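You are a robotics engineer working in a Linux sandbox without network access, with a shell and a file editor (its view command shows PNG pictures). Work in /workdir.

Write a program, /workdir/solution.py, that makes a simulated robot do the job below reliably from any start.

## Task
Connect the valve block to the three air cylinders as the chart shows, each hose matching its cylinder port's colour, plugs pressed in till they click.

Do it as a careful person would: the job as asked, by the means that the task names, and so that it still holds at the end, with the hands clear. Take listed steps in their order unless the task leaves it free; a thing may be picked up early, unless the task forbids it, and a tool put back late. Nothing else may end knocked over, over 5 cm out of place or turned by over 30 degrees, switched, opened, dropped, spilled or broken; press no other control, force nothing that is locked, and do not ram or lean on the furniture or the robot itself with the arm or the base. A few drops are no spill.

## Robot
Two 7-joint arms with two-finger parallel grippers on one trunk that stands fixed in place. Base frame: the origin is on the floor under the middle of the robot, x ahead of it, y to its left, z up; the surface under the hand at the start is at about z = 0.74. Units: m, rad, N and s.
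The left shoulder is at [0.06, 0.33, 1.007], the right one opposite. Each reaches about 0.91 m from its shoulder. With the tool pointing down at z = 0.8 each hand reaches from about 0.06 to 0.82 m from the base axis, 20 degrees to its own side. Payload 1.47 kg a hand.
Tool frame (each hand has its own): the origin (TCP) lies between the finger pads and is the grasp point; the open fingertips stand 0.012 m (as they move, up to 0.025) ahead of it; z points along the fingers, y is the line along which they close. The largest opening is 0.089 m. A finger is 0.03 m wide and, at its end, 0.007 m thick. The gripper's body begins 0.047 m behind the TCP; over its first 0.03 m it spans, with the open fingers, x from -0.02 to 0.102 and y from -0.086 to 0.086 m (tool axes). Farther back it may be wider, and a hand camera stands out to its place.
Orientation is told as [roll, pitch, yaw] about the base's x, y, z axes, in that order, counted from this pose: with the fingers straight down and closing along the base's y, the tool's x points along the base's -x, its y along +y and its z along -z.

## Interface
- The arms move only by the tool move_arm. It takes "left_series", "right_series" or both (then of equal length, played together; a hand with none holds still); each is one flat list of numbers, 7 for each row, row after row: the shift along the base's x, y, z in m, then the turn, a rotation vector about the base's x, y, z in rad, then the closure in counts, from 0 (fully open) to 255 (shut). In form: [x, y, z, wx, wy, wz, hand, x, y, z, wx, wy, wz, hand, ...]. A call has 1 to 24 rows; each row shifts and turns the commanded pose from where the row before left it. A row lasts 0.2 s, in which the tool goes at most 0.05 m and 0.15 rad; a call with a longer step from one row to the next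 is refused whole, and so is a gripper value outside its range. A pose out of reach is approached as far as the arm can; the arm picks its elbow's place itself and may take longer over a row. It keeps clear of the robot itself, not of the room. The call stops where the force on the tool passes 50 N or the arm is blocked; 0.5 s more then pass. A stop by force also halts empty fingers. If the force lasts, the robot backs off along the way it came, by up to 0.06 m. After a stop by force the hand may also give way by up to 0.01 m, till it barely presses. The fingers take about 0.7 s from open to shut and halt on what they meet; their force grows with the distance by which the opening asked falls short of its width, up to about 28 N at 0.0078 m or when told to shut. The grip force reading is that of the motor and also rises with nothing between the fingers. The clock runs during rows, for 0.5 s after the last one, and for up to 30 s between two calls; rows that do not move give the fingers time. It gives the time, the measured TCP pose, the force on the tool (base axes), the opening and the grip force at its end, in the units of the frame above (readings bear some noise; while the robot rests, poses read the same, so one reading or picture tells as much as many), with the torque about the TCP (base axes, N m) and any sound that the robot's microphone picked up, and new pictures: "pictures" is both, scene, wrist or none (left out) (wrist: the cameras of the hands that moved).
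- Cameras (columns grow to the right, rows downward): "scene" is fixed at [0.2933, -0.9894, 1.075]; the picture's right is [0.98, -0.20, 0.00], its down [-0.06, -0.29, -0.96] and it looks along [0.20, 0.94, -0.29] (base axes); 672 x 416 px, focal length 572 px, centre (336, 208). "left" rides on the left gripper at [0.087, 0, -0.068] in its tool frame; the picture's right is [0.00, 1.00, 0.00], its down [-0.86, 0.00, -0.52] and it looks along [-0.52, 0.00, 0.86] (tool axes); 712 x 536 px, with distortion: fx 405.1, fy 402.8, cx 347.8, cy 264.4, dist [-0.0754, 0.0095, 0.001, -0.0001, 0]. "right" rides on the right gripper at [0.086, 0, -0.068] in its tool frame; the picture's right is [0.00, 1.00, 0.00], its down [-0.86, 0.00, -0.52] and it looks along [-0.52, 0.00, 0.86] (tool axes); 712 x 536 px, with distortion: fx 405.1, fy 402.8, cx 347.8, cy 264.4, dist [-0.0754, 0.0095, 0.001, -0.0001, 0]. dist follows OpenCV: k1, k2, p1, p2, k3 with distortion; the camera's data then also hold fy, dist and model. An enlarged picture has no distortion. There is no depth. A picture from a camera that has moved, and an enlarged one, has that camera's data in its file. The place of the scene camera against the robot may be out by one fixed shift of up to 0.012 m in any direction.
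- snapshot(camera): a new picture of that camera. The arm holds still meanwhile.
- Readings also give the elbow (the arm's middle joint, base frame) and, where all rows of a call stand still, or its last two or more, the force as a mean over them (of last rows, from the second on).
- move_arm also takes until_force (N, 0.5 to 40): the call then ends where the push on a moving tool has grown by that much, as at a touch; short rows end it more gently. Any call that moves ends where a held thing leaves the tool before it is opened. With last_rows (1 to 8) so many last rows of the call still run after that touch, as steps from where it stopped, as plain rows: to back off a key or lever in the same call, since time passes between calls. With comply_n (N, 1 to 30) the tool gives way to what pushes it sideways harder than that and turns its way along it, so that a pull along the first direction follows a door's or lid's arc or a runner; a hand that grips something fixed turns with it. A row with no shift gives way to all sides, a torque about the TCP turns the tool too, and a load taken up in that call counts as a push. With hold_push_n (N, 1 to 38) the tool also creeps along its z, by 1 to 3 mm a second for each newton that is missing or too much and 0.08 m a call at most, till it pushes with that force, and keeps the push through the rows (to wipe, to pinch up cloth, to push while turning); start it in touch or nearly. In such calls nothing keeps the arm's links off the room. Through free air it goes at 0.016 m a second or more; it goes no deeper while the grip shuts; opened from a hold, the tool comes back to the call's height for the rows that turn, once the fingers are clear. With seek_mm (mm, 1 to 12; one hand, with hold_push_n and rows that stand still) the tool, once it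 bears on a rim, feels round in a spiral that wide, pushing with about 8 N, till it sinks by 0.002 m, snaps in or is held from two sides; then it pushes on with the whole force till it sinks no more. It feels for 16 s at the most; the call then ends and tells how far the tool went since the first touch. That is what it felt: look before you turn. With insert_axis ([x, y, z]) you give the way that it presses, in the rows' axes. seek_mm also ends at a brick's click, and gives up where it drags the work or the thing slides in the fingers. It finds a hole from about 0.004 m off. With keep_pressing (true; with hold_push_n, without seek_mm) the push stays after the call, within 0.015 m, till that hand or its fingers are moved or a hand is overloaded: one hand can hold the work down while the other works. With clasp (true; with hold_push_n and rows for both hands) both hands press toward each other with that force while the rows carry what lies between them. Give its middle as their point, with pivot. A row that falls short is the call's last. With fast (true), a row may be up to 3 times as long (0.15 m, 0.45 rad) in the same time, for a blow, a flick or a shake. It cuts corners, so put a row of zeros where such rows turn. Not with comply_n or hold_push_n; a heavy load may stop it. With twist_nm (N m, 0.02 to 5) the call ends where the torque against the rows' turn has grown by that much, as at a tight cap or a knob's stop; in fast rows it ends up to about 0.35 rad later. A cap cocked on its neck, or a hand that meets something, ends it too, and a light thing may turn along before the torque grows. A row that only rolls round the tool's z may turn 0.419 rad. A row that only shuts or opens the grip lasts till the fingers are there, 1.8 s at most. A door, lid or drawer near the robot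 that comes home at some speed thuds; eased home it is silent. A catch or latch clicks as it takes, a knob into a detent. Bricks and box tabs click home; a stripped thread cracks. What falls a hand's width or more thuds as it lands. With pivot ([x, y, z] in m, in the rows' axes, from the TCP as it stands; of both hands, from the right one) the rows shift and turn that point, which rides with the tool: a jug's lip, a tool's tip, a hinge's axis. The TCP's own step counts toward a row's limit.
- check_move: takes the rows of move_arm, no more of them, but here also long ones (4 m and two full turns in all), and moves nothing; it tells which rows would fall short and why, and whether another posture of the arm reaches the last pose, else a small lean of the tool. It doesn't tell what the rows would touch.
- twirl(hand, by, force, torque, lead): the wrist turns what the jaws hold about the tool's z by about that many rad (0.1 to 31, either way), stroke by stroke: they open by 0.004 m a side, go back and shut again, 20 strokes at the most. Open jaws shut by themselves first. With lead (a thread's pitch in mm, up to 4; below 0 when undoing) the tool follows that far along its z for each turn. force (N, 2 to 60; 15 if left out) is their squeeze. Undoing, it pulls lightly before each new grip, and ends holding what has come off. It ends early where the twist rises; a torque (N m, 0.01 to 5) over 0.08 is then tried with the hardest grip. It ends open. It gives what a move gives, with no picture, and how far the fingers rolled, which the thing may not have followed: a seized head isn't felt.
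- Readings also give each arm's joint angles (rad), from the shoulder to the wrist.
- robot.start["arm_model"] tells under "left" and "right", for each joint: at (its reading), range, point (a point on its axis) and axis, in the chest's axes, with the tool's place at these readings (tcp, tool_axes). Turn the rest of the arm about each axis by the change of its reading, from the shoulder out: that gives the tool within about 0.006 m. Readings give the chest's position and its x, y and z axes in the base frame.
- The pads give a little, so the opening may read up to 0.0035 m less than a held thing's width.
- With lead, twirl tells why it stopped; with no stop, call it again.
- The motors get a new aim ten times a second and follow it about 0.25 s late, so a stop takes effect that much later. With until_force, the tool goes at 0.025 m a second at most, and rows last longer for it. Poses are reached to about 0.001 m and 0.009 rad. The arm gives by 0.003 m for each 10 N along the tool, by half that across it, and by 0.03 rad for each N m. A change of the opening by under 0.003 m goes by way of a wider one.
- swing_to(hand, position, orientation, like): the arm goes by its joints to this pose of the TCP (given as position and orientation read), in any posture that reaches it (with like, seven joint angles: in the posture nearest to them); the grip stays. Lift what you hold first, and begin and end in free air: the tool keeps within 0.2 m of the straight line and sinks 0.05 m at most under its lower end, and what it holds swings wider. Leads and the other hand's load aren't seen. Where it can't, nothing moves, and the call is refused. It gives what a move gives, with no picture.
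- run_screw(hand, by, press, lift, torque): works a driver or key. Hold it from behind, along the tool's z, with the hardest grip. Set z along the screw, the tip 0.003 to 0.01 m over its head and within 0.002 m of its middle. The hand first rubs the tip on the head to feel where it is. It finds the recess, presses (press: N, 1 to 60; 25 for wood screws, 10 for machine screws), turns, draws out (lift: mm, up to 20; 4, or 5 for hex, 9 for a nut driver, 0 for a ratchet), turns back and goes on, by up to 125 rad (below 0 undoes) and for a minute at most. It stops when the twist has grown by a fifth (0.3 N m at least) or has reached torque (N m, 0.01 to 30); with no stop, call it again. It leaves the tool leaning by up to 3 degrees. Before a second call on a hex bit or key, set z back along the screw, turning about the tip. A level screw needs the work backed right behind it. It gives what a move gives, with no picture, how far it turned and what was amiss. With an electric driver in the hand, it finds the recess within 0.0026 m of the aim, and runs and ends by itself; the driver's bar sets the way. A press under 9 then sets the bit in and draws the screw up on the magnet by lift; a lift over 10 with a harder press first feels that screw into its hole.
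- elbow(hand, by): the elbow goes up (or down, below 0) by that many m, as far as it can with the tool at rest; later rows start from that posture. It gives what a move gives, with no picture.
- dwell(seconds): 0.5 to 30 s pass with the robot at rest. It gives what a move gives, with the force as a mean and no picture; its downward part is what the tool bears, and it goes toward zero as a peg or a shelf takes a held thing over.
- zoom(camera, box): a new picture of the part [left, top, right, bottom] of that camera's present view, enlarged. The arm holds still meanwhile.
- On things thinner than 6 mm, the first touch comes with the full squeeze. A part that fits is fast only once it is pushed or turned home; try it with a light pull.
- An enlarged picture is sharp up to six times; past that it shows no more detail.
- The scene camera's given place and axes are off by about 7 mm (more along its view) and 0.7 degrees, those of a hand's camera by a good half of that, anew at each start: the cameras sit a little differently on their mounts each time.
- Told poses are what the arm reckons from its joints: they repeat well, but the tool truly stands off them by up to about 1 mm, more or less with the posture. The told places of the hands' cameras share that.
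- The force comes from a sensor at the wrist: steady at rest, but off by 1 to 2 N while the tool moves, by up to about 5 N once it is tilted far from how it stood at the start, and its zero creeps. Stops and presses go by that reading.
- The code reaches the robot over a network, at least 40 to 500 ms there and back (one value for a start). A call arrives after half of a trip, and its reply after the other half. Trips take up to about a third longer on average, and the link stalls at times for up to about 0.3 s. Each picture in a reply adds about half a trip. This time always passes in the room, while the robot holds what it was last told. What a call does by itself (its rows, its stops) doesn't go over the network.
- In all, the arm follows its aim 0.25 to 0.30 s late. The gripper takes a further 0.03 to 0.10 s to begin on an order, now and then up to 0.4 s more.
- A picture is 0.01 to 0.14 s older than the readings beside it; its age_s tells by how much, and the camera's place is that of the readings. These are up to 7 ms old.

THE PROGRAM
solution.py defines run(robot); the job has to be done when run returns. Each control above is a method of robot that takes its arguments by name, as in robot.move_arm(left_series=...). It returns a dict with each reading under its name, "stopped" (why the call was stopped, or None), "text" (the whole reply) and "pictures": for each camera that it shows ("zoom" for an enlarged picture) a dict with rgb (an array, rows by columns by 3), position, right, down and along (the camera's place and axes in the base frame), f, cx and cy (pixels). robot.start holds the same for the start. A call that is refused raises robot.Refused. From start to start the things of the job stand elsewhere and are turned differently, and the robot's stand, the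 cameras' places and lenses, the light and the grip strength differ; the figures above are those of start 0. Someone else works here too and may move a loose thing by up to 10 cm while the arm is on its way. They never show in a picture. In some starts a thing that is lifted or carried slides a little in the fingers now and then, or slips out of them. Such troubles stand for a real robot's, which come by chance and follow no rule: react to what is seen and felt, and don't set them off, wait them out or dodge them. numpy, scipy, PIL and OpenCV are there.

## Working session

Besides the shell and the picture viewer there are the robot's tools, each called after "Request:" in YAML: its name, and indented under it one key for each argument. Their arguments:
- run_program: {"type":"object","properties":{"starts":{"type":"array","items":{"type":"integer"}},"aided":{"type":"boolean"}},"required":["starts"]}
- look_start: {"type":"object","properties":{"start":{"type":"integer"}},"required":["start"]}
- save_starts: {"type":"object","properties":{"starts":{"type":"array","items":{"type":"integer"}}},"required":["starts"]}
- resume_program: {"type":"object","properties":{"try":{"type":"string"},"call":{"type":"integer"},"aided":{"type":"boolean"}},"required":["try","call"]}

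Start 0 reads:
t: 0.0
left_position: [0.439, 0.1453, 1.0421]
left_orientation: [0.002, 0.002, 0.002]
left_contact_force: [0.0, 0.0, 0.0]
left_ft_torque: [0.0, 0.0, 0.0]
left_gripper_width: 0.0888
left_gripper_force: 0.1
left_joint angles: [0.703, -0.197, -0.227, 2.03, -0.045, 1.307, -2.648]
left_elbow: [0.062, 0.3441, 1.3039]
right_position: [0.4035, -0.2841, 1.0981]
right_orientation: [0.0, 0.0, 0.002]
right_contact_force: [0.0, 0.0, 0.0]
right_ft_torque: [0.0, 0.0, 0.0]
right_gripper_width: 0.0888
right_gripper_force: 0.2
right_joint angles: [1.513, -0.88, -0.827, 2.037, -0.614, 1.752, -2.361]
right_elbow: [0.087, -0.5349, 1.2211]
chest position: [-0.0001, 0.0, 1.0071]
chest axes: [[1.0, 0.0004, 0.0], [-0.0004, 1.0, 0.0], [0.0, 0.0, 1.0]]
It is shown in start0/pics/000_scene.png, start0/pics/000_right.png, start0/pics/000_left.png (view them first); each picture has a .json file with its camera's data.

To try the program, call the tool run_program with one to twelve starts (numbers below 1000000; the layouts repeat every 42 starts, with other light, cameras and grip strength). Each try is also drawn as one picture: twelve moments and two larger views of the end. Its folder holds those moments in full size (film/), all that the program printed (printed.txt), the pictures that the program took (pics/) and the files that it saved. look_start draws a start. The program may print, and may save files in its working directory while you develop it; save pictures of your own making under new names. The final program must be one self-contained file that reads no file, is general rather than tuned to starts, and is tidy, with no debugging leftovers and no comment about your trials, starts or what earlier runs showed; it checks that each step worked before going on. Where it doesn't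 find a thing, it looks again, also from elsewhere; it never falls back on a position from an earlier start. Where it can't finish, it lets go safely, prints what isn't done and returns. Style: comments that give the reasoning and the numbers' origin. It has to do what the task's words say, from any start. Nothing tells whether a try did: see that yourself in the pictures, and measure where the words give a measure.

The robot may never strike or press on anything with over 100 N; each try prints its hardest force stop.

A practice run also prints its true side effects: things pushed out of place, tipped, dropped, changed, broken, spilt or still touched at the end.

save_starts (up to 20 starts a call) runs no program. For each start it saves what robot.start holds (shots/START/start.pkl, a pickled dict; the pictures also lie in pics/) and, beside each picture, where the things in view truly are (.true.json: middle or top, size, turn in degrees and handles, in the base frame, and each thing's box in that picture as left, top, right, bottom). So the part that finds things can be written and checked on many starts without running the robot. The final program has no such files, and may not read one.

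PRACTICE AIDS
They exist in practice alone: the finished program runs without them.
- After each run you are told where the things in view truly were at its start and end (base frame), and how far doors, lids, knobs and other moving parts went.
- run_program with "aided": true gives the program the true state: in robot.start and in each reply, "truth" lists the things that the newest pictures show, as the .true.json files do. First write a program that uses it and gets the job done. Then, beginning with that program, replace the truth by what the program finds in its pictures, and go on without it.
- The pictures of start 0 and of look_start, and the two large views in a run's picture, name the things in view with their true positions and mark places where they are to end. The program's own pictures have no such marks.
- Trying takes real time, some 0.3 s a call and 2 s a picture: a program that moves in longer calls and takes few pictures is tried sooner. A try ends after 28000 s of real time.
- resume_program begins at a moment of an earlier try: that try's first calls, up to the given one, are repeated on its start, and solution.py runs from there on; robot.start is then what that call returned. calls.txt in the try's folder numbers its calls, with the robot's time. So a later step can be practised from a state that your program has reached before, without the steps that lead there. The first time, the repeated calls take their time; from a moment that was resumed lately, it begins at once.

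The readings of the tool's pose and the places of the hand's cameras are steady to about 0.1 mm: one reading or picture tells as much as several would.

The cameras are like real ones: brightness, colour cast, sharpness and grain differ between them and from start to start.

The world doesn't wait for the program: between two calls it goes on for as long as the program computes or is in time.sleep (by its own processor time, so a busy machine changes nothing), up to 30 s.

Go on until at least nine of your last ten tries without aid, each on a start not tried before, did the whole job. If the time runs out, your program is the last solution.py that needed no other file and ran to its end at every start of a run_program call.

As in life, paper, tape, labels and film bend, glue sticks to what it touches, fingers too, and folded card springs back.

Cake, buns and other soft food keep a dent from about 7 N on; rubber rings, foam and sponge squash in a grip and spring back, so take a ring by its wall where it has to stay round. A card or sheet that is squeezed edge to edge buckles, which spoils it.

```bash
cd /workdir; ls -laR . | head -50; for f in start0/pics/*.json; do echo $f; cat $f; echo; done; nproc; free -g; python3 -c "import numpy, scipy, cv2, PIL; print(numpy.__version__, scipy.__version__, cv2.__version__, PIL.__version__)"; python3 --version; pip list 2>/dev/null
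```

```text
.:
total 16
drwxr-xr-x  4 agent agent 4096 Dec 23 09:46 .
drwxr-xr-x 22 root  root  4096 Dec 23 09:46 ..
drwxr-xr-x  2 agent agent 4096 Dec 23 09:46 pics
drwxr-xr-x  3 agent agent 4096 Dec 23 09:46 start0

./pics:
total 8
drwxr-xr-x 2 agent agent 4096 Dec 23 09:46 .
drwxr-xr-x 4 agent agent 4096 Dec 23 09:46 ..

./start0:
total 12
drwxr-xr-x 3 agent agent 4096 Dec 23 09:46 .
drwxr-xr-x 4 agent agent 4096 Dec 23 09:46 ..
drwxr-xr-x 2 agent agent 4096 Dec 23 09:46 pics

./start0/pics:
total 1484
drwxr-xr-x 2 agent agent   4096 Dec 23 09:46 .
drwxr-xr-x 3 agent agent   4096 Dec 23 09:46 ..
-rw-r--r-- 1 agent agent    271 Jan  1  1970 000_left.json
-rw-r--r-- 1 agent agent 584312 Jan  1  1970 000_left.png
-rw-r--r-- 1 agent agent    274 Jan  1  1970 000_right.json
-rw-r--r-- 1 agent agent 520383 Jan  1  1970 000_right.png
-rw-r--r-- 1 agent agent    198 Jan  1  1970 000_scene.json
-rw-r--r-- 1 agent agent 386837 Jan  1  1970 000_scene.png
start0/pics/000_left.json
{"position": [0.353, 0.1453, 1.1105], "right": [-0.0013, 1.0, 0.0016], "down": [0.8573, 0.0002, 0.5149], "along": [0.5149, 0.002, -0.8573], "f": 405.1, "cx": 347.8, "cy": 264.4, "fy": 402.8, "dist": [-0.0754, 0.0095, 0.001, -0.0001, 0], "model": "radial", "age_s": 0.091}
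start0/pics/000_right.json
{"position": [0.3173, -0.2848, 1.1672], "right": [-0.0024, 1.0, 0.0007], "down": [0.8564, 0.0017, 0.5163], "along": [0.5163, 0.0019, -0.8564], "f": 405.1, "cx": 347.8, "cy": 264.4, "fy": 402.8, "dist": [-0.0754, 0.0095, 0.001, -0.0001, 0], "model": "radial", "age_s": 0.081}
start0/pics/000_scene.json
{"position": [0.2933, -0.9894, 1.075], "right": [0.9788, -0.2047, 0.0], "down": [-0.0597, -0.2854, -0.9565], "along": [0.1958, 0.9363, -0.2916], "f": 571.5, "cx": 336.0, "cy": 208.0, "age_s": 0.096}
2
               total        used        free      shared  buff/cache   available
Mem:               3           0           3           0           0           3
Swap:              0           0           0
2.3.5 1.16.1 4.12.0 12.3.0
Python 3.13.15
```

View /workdir/start0/pics/000_scene.png

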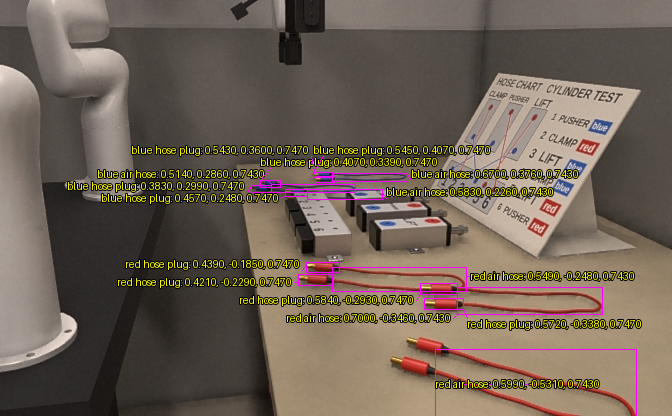

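View /workdir/start0/pics/000_right.png

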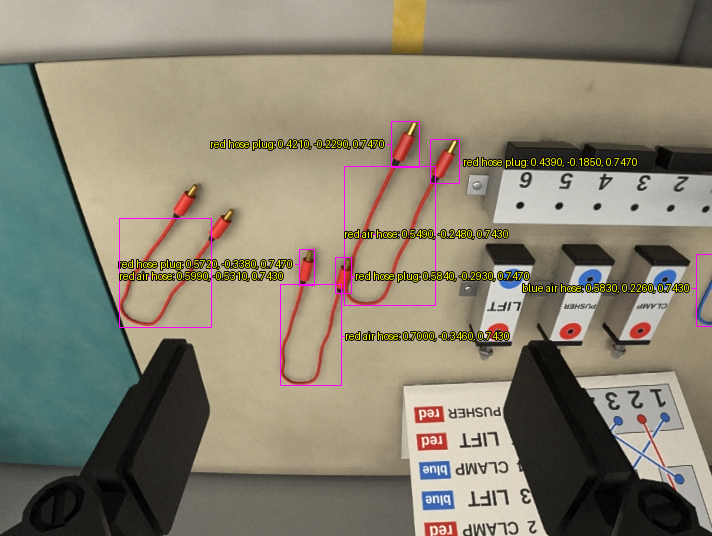

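View /workdir/start0/pics/000_left.png

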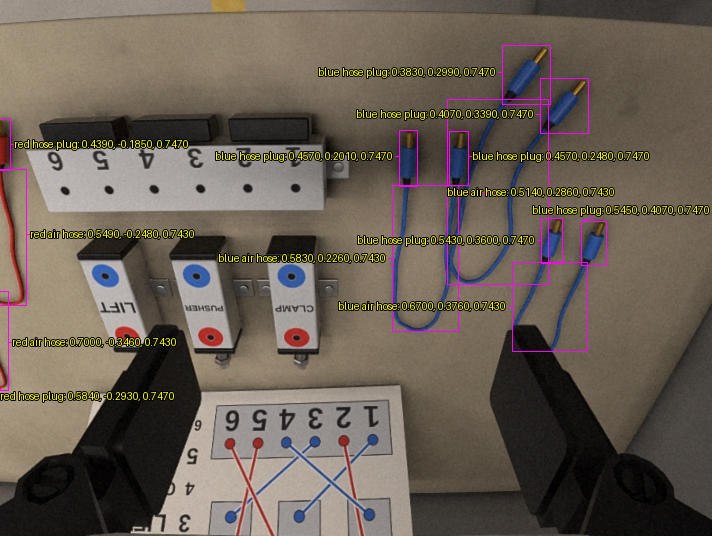

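Request:
save_starts:
  starts: [0,1,2,3,4,5,6,7,8,9,10,11,12,13,14,15,16,17,18,19]

```text
shots/0: start.pkl, pics/000_scene.true.json, pics/000_right.true.json, pics/000_left.true.json
shots/1: start.pkl, pics/000_scene.true.json, pics/000_right.true.json, pics/000_left.true.json
shots/2: start.pkl, pics/000_scene.true.json, pics/000_right.true.json, pics/000_left.true.json
shots/3: start.pkl, pics/000_scene.true.json, pics/000_right.true.json, pics/000_left.true.json
shots/4: start.pkl, pics/000_scene.true.json, pics/000_right.true.json, pics/000_left.true.json
shots/5: start.pkl, pics/000_scene.true.json, pics/000_right.true.json, pics/000_left.true.json
shots/6: start.pkl, pics/000_scene.true.json, pics/000_right.true.json, pics/000_left.true.json
shots/7: start.pkl, pics/000_scene.true.json, pics/000_right.true.json, pics/000_left.true.json
shots/8: start.pkl, pics/000_scene.true.json, pics/000_right.true.json, pics/000_left.true.json
shots/9: start.pkl, pics/000_scene.true.json, pics/000_right.true.json, pics/000_left.true.json
shots/10: start.pkl, pics/000_scene.true.json, pics/000_right.true.json, pics/000_left.true.json
shots/11: start.pkl, pics/000_scene.true.json, pics/000_right.true.json, pics/000_left.true.json
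shots/12: start.pkl, pics/000_scene.true.json, pics/000_right.true.json, pics/000_left.true.json
shots/13: start.pkl, pics/000_scene.true.json, pics/000_right.true.json, pics/000_left.true.json
shots/14: start.pkl, pics/000_scene.true.json, pics/000_right.true.json, pics/000_left.true.json
shots/15: start.pkl, pics/000_scene.true.json, pics/000_right.true.json, pics/000_left.true.json
shots/16: start.pkl, pics/000_scene.true.json, pics/000_right.true.json, pics/000_left.true.json
shots/17: start.pkl, pics/000_scene.true.json, pics/000_right.true.json, pics/000_left.true.json
shots/18: start.pkl, pics/000_scene.true.json, pics/000_right.true.json, pics/000_left.true.json
shots/19: start.pkl, pics/000_scene.true.json, pics/000_right.true.json, pics/000_left.true.json
```

Request:
look_start:
  start: 1

```text
t: 0.0
left_position: [0.4382, 0.1494, 1.0495]
left_orientation: [0.0, -0.002, 0.0]
left_contact_force: [0.0, 0.0, 0.0]
left_ft_torque: [0.0, 0.0, 0.0]
left_gripper_width: 0.0887
left_gripper_force: 0.2
left_joint angles: [0.703, -0.211, -0.232, 2.021, -0.049, 1.325, -2.653]
left_elbow: [0.0589, 0.347, 1.304]
right_position: [0.4226, -0.1889, 1.0831]
right_orientation: [0.0, 0.0, 0.0]
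right_contact_force: [0.0, 0.0, 0.0]
right_ft_torque: [0.0, 0.0, 0.0]
right_gripper_width: 0.0887
right_gripper_force: 0.1
right_joint angles: [1.431, -0.497, -0.817, 2.002, -0.356, 1.499, -2.436]
right_elbow: [0.0828, -0.442, 1.2821]
chest position: [0.0002, 0.0001, 1.0069]
chest axes: [[1.0, 0.0004, 0.0], [-0.0004, 1.0, 0.0], [0.0, 0.0, 1.0]]
pictures: runs/002_start1/pics/000_scene.png, runs/002_start1/pics/000_right.png, runs/002_start1/pics/000_left.png
```

```bash
cd /workdir; ls shots/0 shots/0/pics; cat shots/0/pics/000_left.true.json; echo; cat shots/0/pics/000_scene.true.json; echo; python3 -c "
import pickle
d=pickle.load(open('shots/0/start.pkl','rb'))
for k,v in d.items():
    if k=='pictures':
        for c,p in v.items(): print(c,{a:(b if a!='rgb' else b.shape) for a,b in p.items()})
    else: print(k,repr(v))
"
```

```text
shots/0:
pics
start.pkl

shots/0/pics:
000_left.json
000_left.png
000_left.true.json
000_right.json
000_right.png
000_right.true.json
000_scene.json
000_scene.png
000_scene.true.json
{"time_s": 0.0, "things": [{"name": "blue air hose", "centre": [0.583, 0.226, 0.743], "corners": [[0.484, 0.249, 0.747], [0.484, 0.202, 0.747], [0.661, 0.209, 0.742], [0.665, 0.243, 0.742]], "top_z": 0.747, "box": [392, 185, 458, 331]}, {"name": "blue hose plug", "centre": [0.457, 0.248, 0.747], "size": [0.014, 0.014, 0.042], "yaw": -89.0, "tilt": 90, "foot_top_z": [0.74, 0.754], "box": [449, 131, 468, 185]}, {"name": "blue hose plug", "centre": [0.457, 0.201, 0.747], "size": [0.014, 0.014, 0.042], "yaw": -89.0, "tilt": 90, "foot_top_z": [0.74, 0.754], "box": [399, 130, 417, 186]}, {"name": "red air hose", "centre": [0.549, -0.248, 0.743], "corners": [[0.446, -0.239, 0.747], [0.621, -0.288, 0.742], [0.634, -0.253, 0.742], [0.464, -0.196, 0.747]], "top_z":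 0.747, "box": [-31, 169, 26, 305]}, {"name": "red hose plug", "centre": [0.439, -0.185, 0.747], "size": [0.014, 0.014, 0.042], "yaw": -112.0, "tilt": 90, "foot_top_z": [0.74, 0.754], "box": [-11, 118, 10, 170]}, {"name": "red hose plug", "centre": [0.421, -0.229, 0.747], "size": [0.014, 0.014, 0.042], "yaw": -112.0, "tilt": 90, "foot_top_z": [0.74, 0.754]}, {"name": "blue air hose", "centre": [0.514, 0.286, 0.743], "corners": [[0.406, 0.285, 0.747], [0.596, 0.268, 0.742], [0.596, 0.296, 0.742], [0.431, 0.325, 0.747]], "top_z": 0.747, "box": [447, 99, 548, 284]}, {"name": "blue hose plug", "centre": [0.407, 0.339, 0.747], "size": [0.014, 0.014, 0.042], "yaw": -121.0, "tilt": 90, "foot_top_z": [0.74, 0.754], "box": [540, 78, 588, 133]}, {"name": "blue hose plug", "centre": [0.383, 0.299, 0.747], "size": [0.014, 0.014, 0.042], "yaw": -121.0, "tilt": 90, "foot_top_z": [0.74, 0.754], "box": [502, 45, 550, 104]}, {"name": "blue air hose", "centre": [0.67, 0.376, 0.743], "corners": [[0.569, 0.358, 0.747], [0.746, 0.353, 0.742], [0.752, 0.387, 0.742], [0.572, 0.405, 0.747]], "top_z": 0.747, "box": [512, 262, 587, 351]}, {"name": "blue hose plug", "centre": [0.545, 0.407, 0.747], "size": [0.014, 0.014, 0.042], "yaw": -93.0, "tilt": 90, "foot_top_z": [0.74, 0.754], "box": [581, 221, 606, 265]}, {"name": "blue hose plug", "centre": [0.543, 0.36, 0.747], "size": [0.014, 0.014, 0.042], "yaw": -93.0, "tilt": 90, "foot_top_z": [0.74, 0.754], "box": [541, 218, 562, 263]}, {"name": "red air hose", "centre": [0.7, -0.346, 0.743], "corners": [[0.598, -0.345, 0.747], [0.776, -0.382, 0.742], [0.783, -0.345, 0.742], [0.61, -0.299, 0.747]], "top_z": 0.747, "box": [-31, 291, 8, 390]}, {"name": "red hose plug", "centre": [0.584, -0.293, 0.747], "size": [0.014, 0.014, 0.042], "yaw": -104.0, "tilt":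 90, "foot_top_z": [0.74, 0.754], "box": [-31, 262, -22, 292]}, {"name": "red hose plug", "centre": [0.572, -0.338, 0.747], "size": [0.014, 0.014, 0.042], "yaw": -104.0, "tilt": 90, "foot_top_z": [0.74, 0.754]}, {"name": "red air hose", "centre": [0.599, -0.531, 0.743], "corners": [[0.507, -0.486, 0.747], [0.652, -0.596, 0.742], [0.674, -0.566, 0.742], [0.537, -0.45, 0.747]], "top_z": 0.747}]}
{"time_s": 0.0, "things": [{"name": "blue air hose", "centre": [0.583, 0.226, 0.743], "corners": [[0.484, 0.249, 0.747], [0.484, 0.202, 0.747], [0.661, 0.209, 0.742], [0.665, 0.243, 0.742]], "top_z": 0.747, "box": [307, 189, 382, 199]}, {"name": "blue hose plug", "centre": [0.457, 0.248, 0.747], "size": [0.014, 0.014, 0.042], "yaw": -89.0, "tilt": 90, "foot_top_z": [0.74, 0.754], "box": [285, 189, 307, 196]}, {"name": "blue hose plug", "centre": [0.457, 0.201, 0.747], "size": [0.014, 0.014, 0.042], "yaw": -89.0, "tilt": 90, "foot_top_z": [0.74, 0.754]}, {"name": "red air hose", "centre": [0.549, -0.248, 0.743], "corners": [[0.446, -0.239, 0.747], [0.621, -0.288, 0.742], [0.634, -0.253, 0.742], [0.464, -0.196, 0.747]], "top_z": 0.747, "box": [332, 267, 466, 291]}, {"name": "red hose plug", "centre": [0.439, -0.185, 0.747], "size": [0.014, 0.014, 0.042], "yaw": -112.0, "tilt": 90, "foot_top_z": [0.74, 0.754], "box": [306, 262, 339, 272]}, {"name": "red hose plug", "centre": [0.421, -0.229, 0.747], "size": [0.014, 0.014, 0.042], "yaw": -112.0, "tilt": 90, "foot_top_z": [0.74, 0.754], "box": [298, 274, 333, 285]}, {"name": "blue air hose", "centre": [0.514, 0.286, 0.743], "corners": [[0.406, 0.285, 0.747], [0.596, 0.268, 0.742], [0.596, 0.296, 0.742], [0.431, 0.325, 0.747]], "top_z": 0.747, "box": [271, 184, 355, 192]}, {"name": "blue hose plug", "centre": [0.407, 0.339, 0.747], "size":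 [0.014, 0.014, 0.042], "yaw": -121.0, "tilt": 90, "foot_top_z": [0.74, 0.754], "box": [260, 180, 280, 187]}, {"name": "blue hose plug", "centre": [0.383, 0.299, 0.747], "size": [0.014, 0.014, 0.042], "yaw": -121.0, "tilt": 90, "foot_top_z": [0.74, 0.754], "box": [251, 185, 271, 192]}, {"name": "blue air hose", "centre": [0.67, 0.376, 0.743], "corners": [[0.569, 0.358, 0.747], [0.746, 0.353, 0.742], [0.752, 0.387, 0.742], [0.572, 0.405, 0.747]], "top_z": 0.747, "box": [332, 173, 407, 181]}, {"name": "blue hose plug", "centre": [0.545, 0.407, 0.747], "size": [0.014, 0.014, 0.042], "yaw": -93.0, "tilt": 90, "foot_top_z": [0.74, 0.754], "box": [313, 172, 333, 177]}, {"name": "blue hose plug", "centre": [0.543, 0.36, 0.747], "size": [0.014, 0.014, 0.042], "yaw": -93.0, "tilt": 90, "foot_top_z": [0.74, 0.754], "box": [315, 176, 335, 182]}, {"name": "red air hose", "centre": [0.7, -0.346, 0.743], "corners": [[0.598, -0.345, 0.747], [0.776, -0.382, 0.742], [0.783, -0.345, 0.742], [0.61, -0.299, 0.747]], "top_z": 0.747, "box": [457, 287, 602, 314]}, {"name": "red hose plug", "centre": [0.584, -0.293, 0.747], "size": [0.014, 0.014, 0.042], "yaw": -104.0, "tilt": 90, "foot_top_z": [0.74, 0.754], "box": [420, 283, 457, 294]}, {"name": "red hose plug", "centre": [0.572, -0.338, 0.747], "size": [0.014, 0.014, 0.042], "yaw": -104.0, "tilt": 90, "foot_top_z": [0.74, 0.754], "box": [424, 298, 463, 309]}, {"name": "red air hose", "centre": [0.599, -0.531, 0.743], "corners": [[0.507, -0.486, 0.747], [0.652, -0.596, 0.742], [0.674, -0.566, 0.742], [0.537, -0.45, 0.747]], "top_z": 0.747, "box": [435, 349, 636, 416]}]}
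stopped None
text 't: 0.0\nleft_position: [0.439, 0.1453, 1.0421]\nleft_orientation: [0.002, 0.002, 0.002]\nleft_contact_force: [0.0, 0.0, 0.0]\nleft_ft_torque: [0.0, 0.0, 0.0]\nleft_gripper_width: 0.0888\nleft_gripper_force: 0.1\nleft_joint angles: [0.703, -0.197, -0.227, 2.03, -0.045, 1.307, -2.648]\nleft_elbow: [0.062, 0.3441, 1.3039]\nright_position: [0.4035, -0.2841, 1.0981]\nright_orientation: [0.0, 0.0, 0.002]\nright_contact_force: [0.0, 0.0, 0.0]\nright_ft_torque: [0.0, 0.0, 0.0]\nright_gripper_width: 0.0888\nright_gripper_force: 0.2\nright_joint angles: [1.513, -0.88, -0.827, 2.037, -0.614, 1.752, -2.361]\nright_elbow: [0.087, -0.5349, 1.2211]\nchest position: [-0.0001, 0.0, 1.0071]\nchest axes: [[1.0, 0.0004, 0.0], [-0.0004, 1.0, 0.0], [0.0, 0.0, 1.0]]'
t 0.0
left_position [0.439, 0.1453, 1.0421]
left_orientation [0.002, 0.002, 0.002]
left_contact_force [0.0, 0.0, 0.0]
left_ft_torque [0.0, 0.0, 0.0]
left_gripper_width 0.0888
left_gripper_force 0.1
left_joint angles [0.703, -0.197, -0.227, 2.03, -0.045, 1.307, -2.648]
left_elbow [0.062, 0.3441, 1.3039]
right_position [0.4035, -0.2841, 1.0981]
right_orientation [0.0, 0.0, 0.002]
right_contact_force [0.0, 0.0, 0.0]
right_ft_torque [0.0, 0.0, 0.0]
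right_gripper_width 0.0888
right_gripper_force 0.2
right_joint angles [1.513, -0.88, -0.827, 2.037, -0.614, 1.752, -2.361]
right_elbow [0.087, -0.5349, 1.2211]
chest position [-0.0001, 0.0, 1.0071]
chest axes [[1.0, 0.0004, 0.0], [-0.0004, 1.0, 0.0], [0.0, 0.0, 1.0]]
scene {'position': array([ 0.2933, -0.9894,  1.075 ]), 'right': array([ 0.9788, -0.2047,  0.    ]), 'down': array([-0.0597, -0.2854, -0.9565]), 'along': array([ 0.1958,  0.9363, -0.2916]), 'f': 571.5, 'cx': 336.0, 'cy': 208.0, 'age_s': 0.096, 'rgb': (416, 672, 3)}
right {'position': array([ 0.3173, -0.2848,  1.1672]), 'right': array([-2.4e-03,  1.0e+00,  7.0e-04]), 'down': array([0.8564, 0.0017, 0.5163]), 'along': array([ 0.5163,  0.0019, -0.8564]), 'f': 405.1, 'cx': 347.8, 'cy': 264.4, 'fy': 402.8, 'dist': array([-0.0754,  0.0095,  0.001 , -0.0001,  0.    ]), 'model': 'radial', 'age_s': 0.081, 'rgb': (536, 712, 3)}
left {'position': array([0.353 , 0.1453, 1.1105]), 'right': array([-0.0013,  1.    ,  0.0016]), 'down': array([8.573e-01, 2.000e-04, 5.149e-01]), 'along': array([ 0.5149,  0.002 , -0.8573]), 'f': 405.1, 'cx': 347.8, 'cy': 264.4, 'fy': 402.8, 'dist': array([-0.0754,  0.0095,  0.001 , -0.0001,  0.    ]), 'model': 'radial', 'age_s': 0.091, 'rgb': (536, 712, 3)}
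arm_model {'left': {'at': [0.70407, -0.1974, -0.22724, 2.02929, -0.04608, 1.30743, -2.64784], 'range': [[-3.05433, 3.05433], [-2.02458, 2.05949], [-3.05433, 3.05433], [-0.05236, 3.15905], [-3.05433, 3.05433], [-1.65806, 3.10669], [-3.05433, 3.05433]], 'point': [[0.06, 0.33, 0.0], [0.06, 0.33, 0.0], [0.0162, 0.3672, 0.2873], [0.0621, 0.3437, 0.2973], [0.3728, 0.1808, 0.2821], [0.3728, 0.1808, 0.2821], [0.4395, 0.1449, 0.1849]], 'axis': [[0.0, 0.0, -1.0], [0.6474, 0.7622, 0.0], [0.1495, -0.127, -0.9806], [0.4623, 0.8856, -0.0442], [-0.8499, 0.4568, 0.2627], [0.4735, 0.8808, 0.0003], [0.0021, -0.0014, 1.0]], 'slides': [False, False, False, False, False, False, False], 'tcp': [0.4392, 0.1452, 0.0351], 'tool_axes': [[-1.0, -0.0006, 0.0021], [-0.0006, 1.0, 0.0014], [-0.0021, 0.0014, -1.0]]}, 'right': {'at': [1.51372, -0.88052, -0.82764, 2.03697, -0.61453, 1.75144, -2.36178], 'range': [[-3.05433, 3.05433], [-2.02458, 2.05949], [-3.05433, 3.05433], [-0.05236, 3.15905], [-3.05433, 3.05433], [-1.65806, 3.10669], [-3.05433, 3.05433]], 'point': [[0.06, -0.33, 0.0], [0.06, -0.33, 0.0], [0.0471, -0.5556, 0.1866], [0.087, -0.5352, 0.214], [0.3497, -0.3377, 0.3378], [0.3497, -0.3377, 0.3378], [0.4036, -0.2841, 0.2408]], 'axis': [[0.0, 0.0, 1.0], [-0.9984, 0.057, 0.0], [-0.0439, -0.7698, 0.6368], [-0.6487, 0.5067, 0.5678], [0.6985, 0.6927, 0.1799], [-0.7043, 0.7099, 0.0008], [-0.0004, 0.0006, -1.0]], 'slides': [False, False, False, False, False, False, False], 'tcp': [0.4035, -0.284, 0.091], 'tool_axes': [[-1.0, -0.0016, 0.0004], [-0.0016, 1.0, 0.0006], [-0.0004, 0.0006, -1.0]]}}
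```

Request:
save_starts:
  starts: [20,21,22,23,24,25,26,27,28,29,30,31,32,33,34,35,36,37,38,39]

```text
shots/20: start.pkl, pics/000_scene.true.json, pics/000_right.true.json, pics/000_left.true.json
shots/21: start.pkl, pics/000_scene.true.json, pics/000_right.true.json, pics/000_left.true.json
shots/22: start.pkl, pics/000_scene.true.json, pics/000_right.true.json, pics/000_left.true.json
shots/23: start.pkl, pics/000_scene.true.json, pics/000_right.true.json, pics/000_left.true.json
shots/24: start.pkl, pics/000_scene.true.json, pics/000_right.true.json, pics/000_left.true.json
shots/25: start.pkl, pics/000_scene.true.json, pics/000_right.true.json, pics/000_left.true.json
shots/26: start.pkl, pics/000_scene.true.json, pics/000_right.true.json, pics/000_left.true.json
shots/27: start.pkl, pics/000_scene.true.json, pics/000_right.true.json, pics/000_left.true.json
shots/28: start.pkl, pics/000_scene.true.json, pics/000_right.true.json, pics/000_left.true.json
shots/29: start.pkl, pics/000_scene.true.json, pics/000_right.true.json, pics/000_left.true.json
shots/30: start.pkl, pics/000_scene.true.json, pics/000_right.true.json, pics/000_left.true.json
shots/31: start.pkl, pics/000_scene.true.json, pics/000_right.true.json, pics/000_left.true.json
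shots/32: start.pkl, pics/000_scene.true.json, pics/000_right.true.json, pics/000_left.true.json
shots/33: start.pkl, pics/000_scene.true.json, pics/000_right.true.json, pics/000_left.true.json
shots/34: start.pkl, pics/000_scene.true.json, pics/000_right.true.json, pics/000_left.true.json
shots/35: start.pkl, pics/000_scene.true.json, pics/000_right.true.json, pics/000_left.true.json
shots/36: start.pkl, pics/000_scene.true.json, pics/000_right.true.json, pics/000_left.true.json
shots/37: start.pkl, pics/000_scene.true.json, pics/000_right.true.json, pics/000_left.true.json
shots/38: start.pkl, pics/000_scene.true.json, pics/000_right.true.json, pics/000_left.true.json
shots/39: start.pkl, pics/000_scene.true.json, pics/000_right.true.json, pics/000_left.true.json
```

```bash
cd /workdir; mkdir -p dev view; cat > dev/mont.py <<'E'
import sys, pickle, numpy as np, cv2
def mont(ims, cols, path, scale=1):
    h=max(i.shape[0] for i in ims); w=max(i.shape[1] for i in ims)
    rows=(len(ims)+cols-1)//cols
    out=np.zeros((rows*h,cols*w,3),np.uint8)
    for k,i in enumerate(ims):
        out[k//cols*h:k//cols*h+i.shape[0],k%cols*w:k%cols*w+i.shape[1]]=i
    if scale!=1: out=cv2.resize(out,None,fx=scale,fy=scale,interpolation=cv2.INTER_AREA)
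    cv2.imwrite(path,out[...,::-1])
if __name__=='__main__':
    ims=[]
    for s in sys.argv[2:]:
        d=pickle.load(open(f'shots/{s}/start.pkl','rb'))
        for c in ['scene','right','left']: ims.append(d['pictures'][c]['rgb'])
    mont(ims,3,sys.argv[1],0.85)
E
python3 dev/mont.py view/a.png 0 1 2 3; python3 dev/mont.py view/b.png 4 5 6 7
```

```text
(no output)
```

View /workdir/view/a.png

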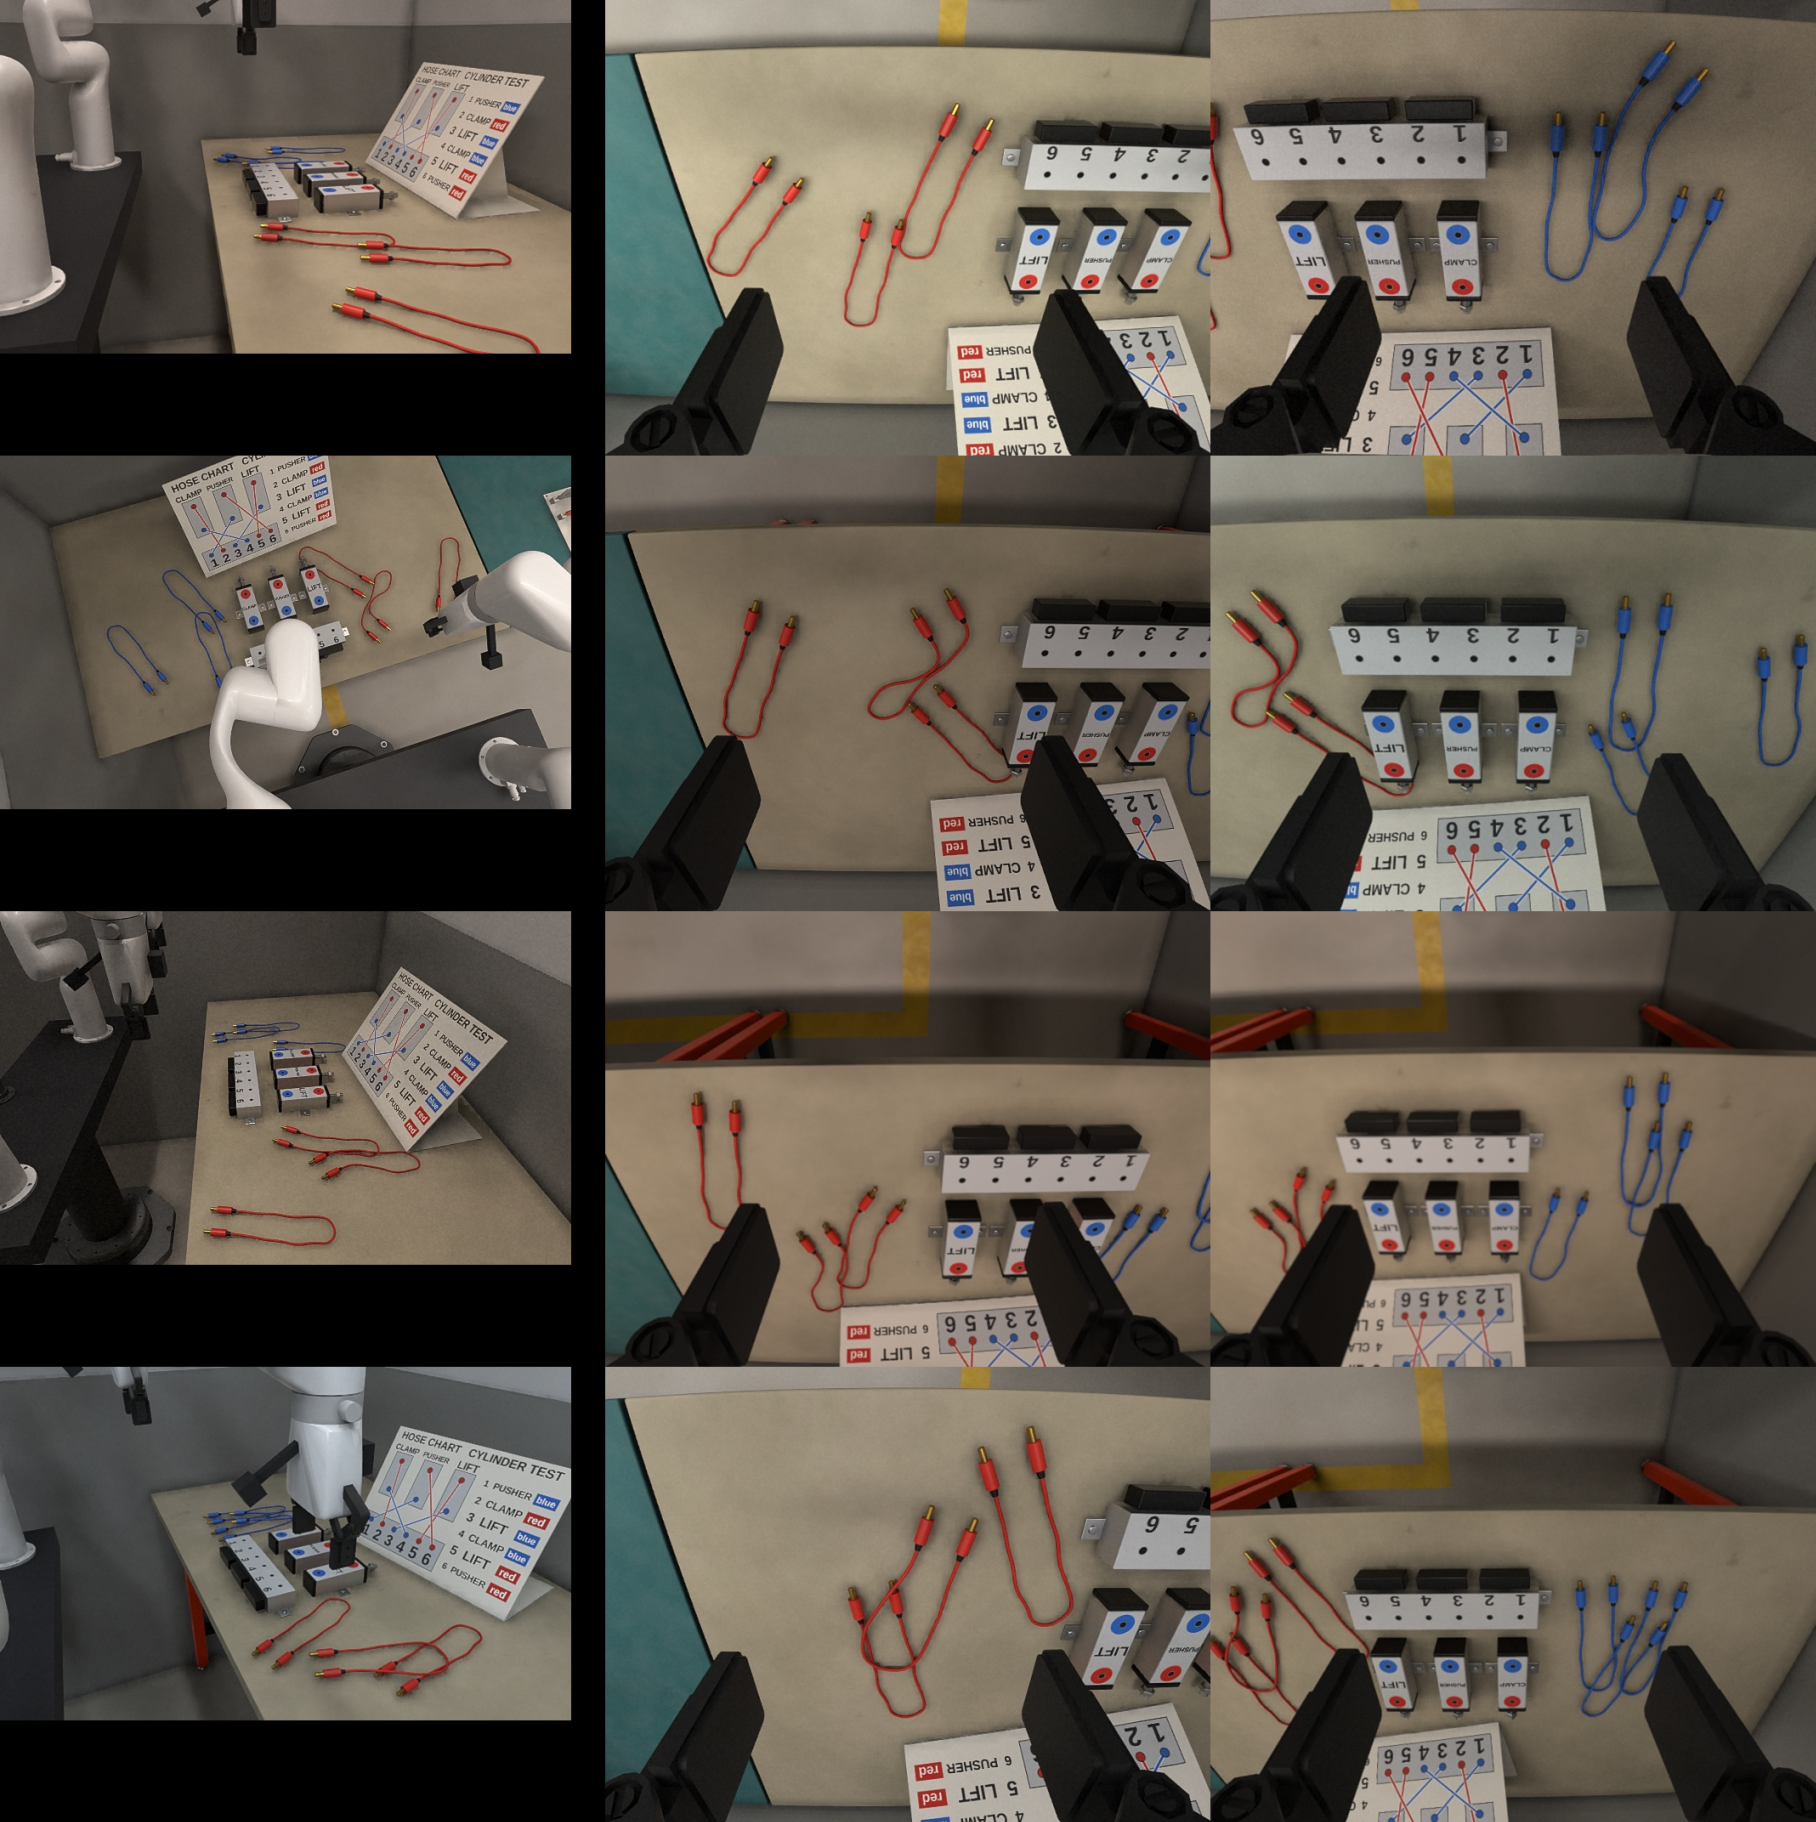

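View /workdir/view/b.png

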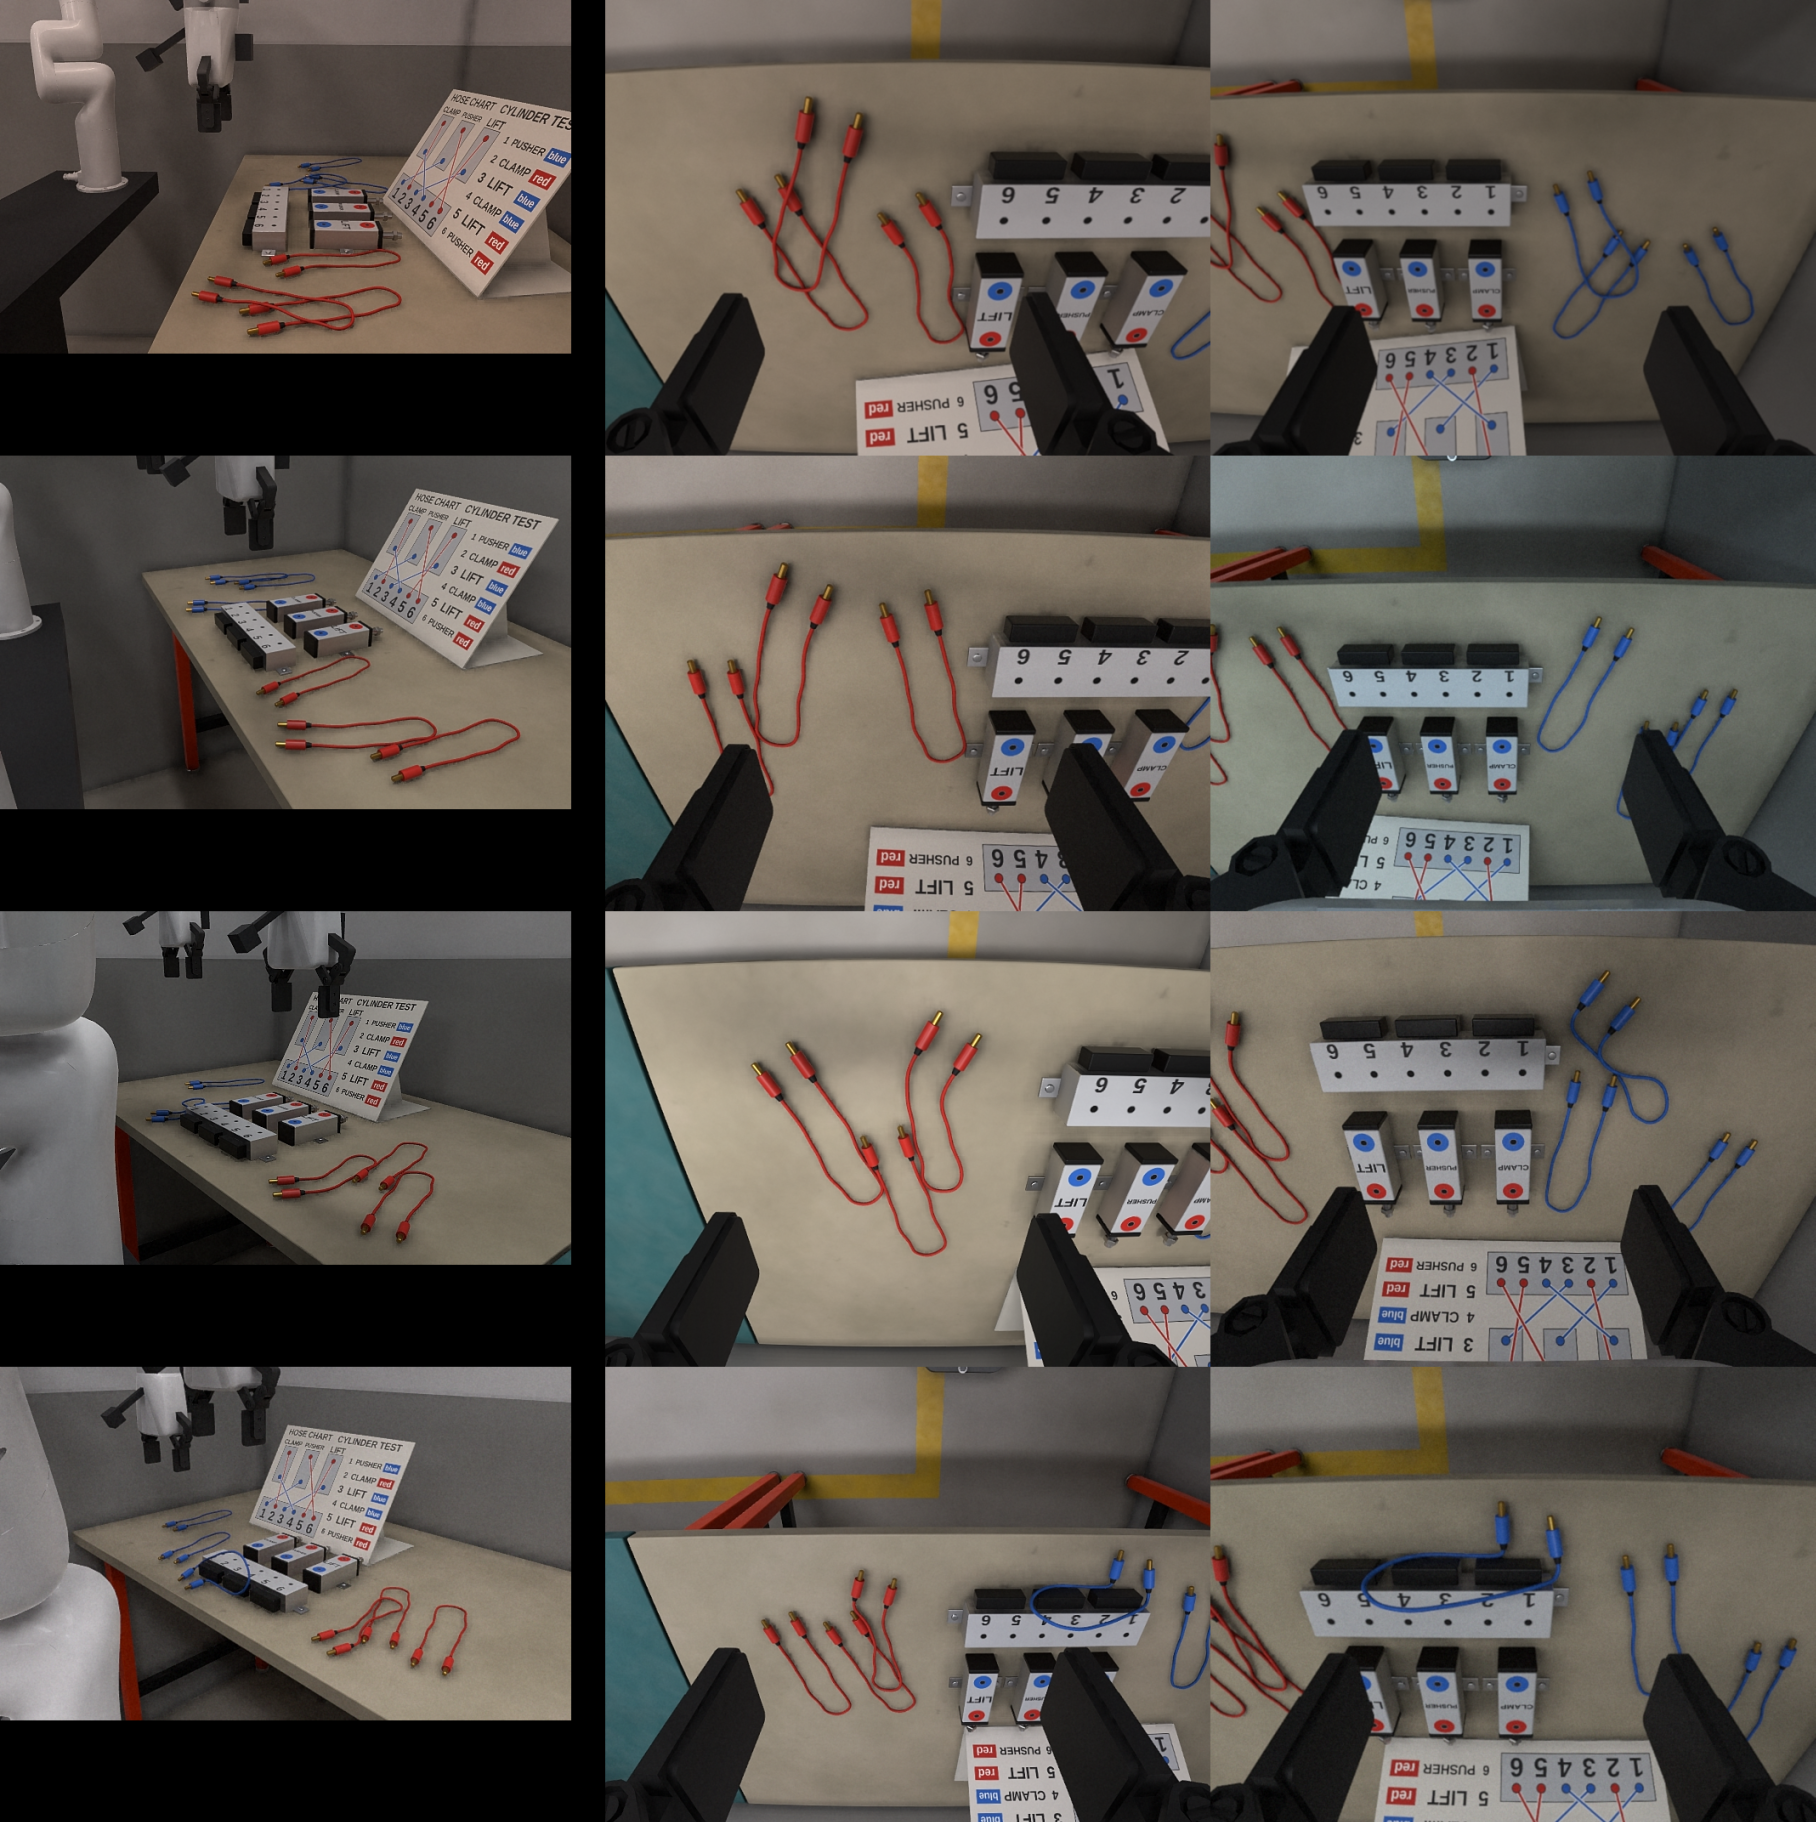

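Request:
save_starts:
  starts: [40,41,42,43,84,1000,5000,77777]

```text
shots/40: start.pkl, pics/000_scene.true.json, pics/000_right.true.json, pics/000_left.true.json
shots/41: start.pkl, pics/000_scene.true.json, pics/000_right.true.json, pics/000_left.true.json
shots/42: start.pkl, pics/000_scene.true.json, pics/000_right.true.json, pics/000_left.true.json
shots/43: start.pkl, pics/000_scene.true.json, pics/000_right.true.json, pics/000_left.true.json
shots/84: start.pkl, pics/000_scene.true.json, pics/000_right.true.json, pics/000_left.true.json
shots/1000: start.pkl, pics/000_scene.true.json, pics/000_right.true.json, pics/000_left.true.json
shots/5000: start.pkl, pics/000_scene.true.json, pics/000_right.true.json, pics/000_left.true.json
shots/77777: start.pkl, pics/000_scene.true.json, pics/000_right.true.json, pics/000_left.true.json
```

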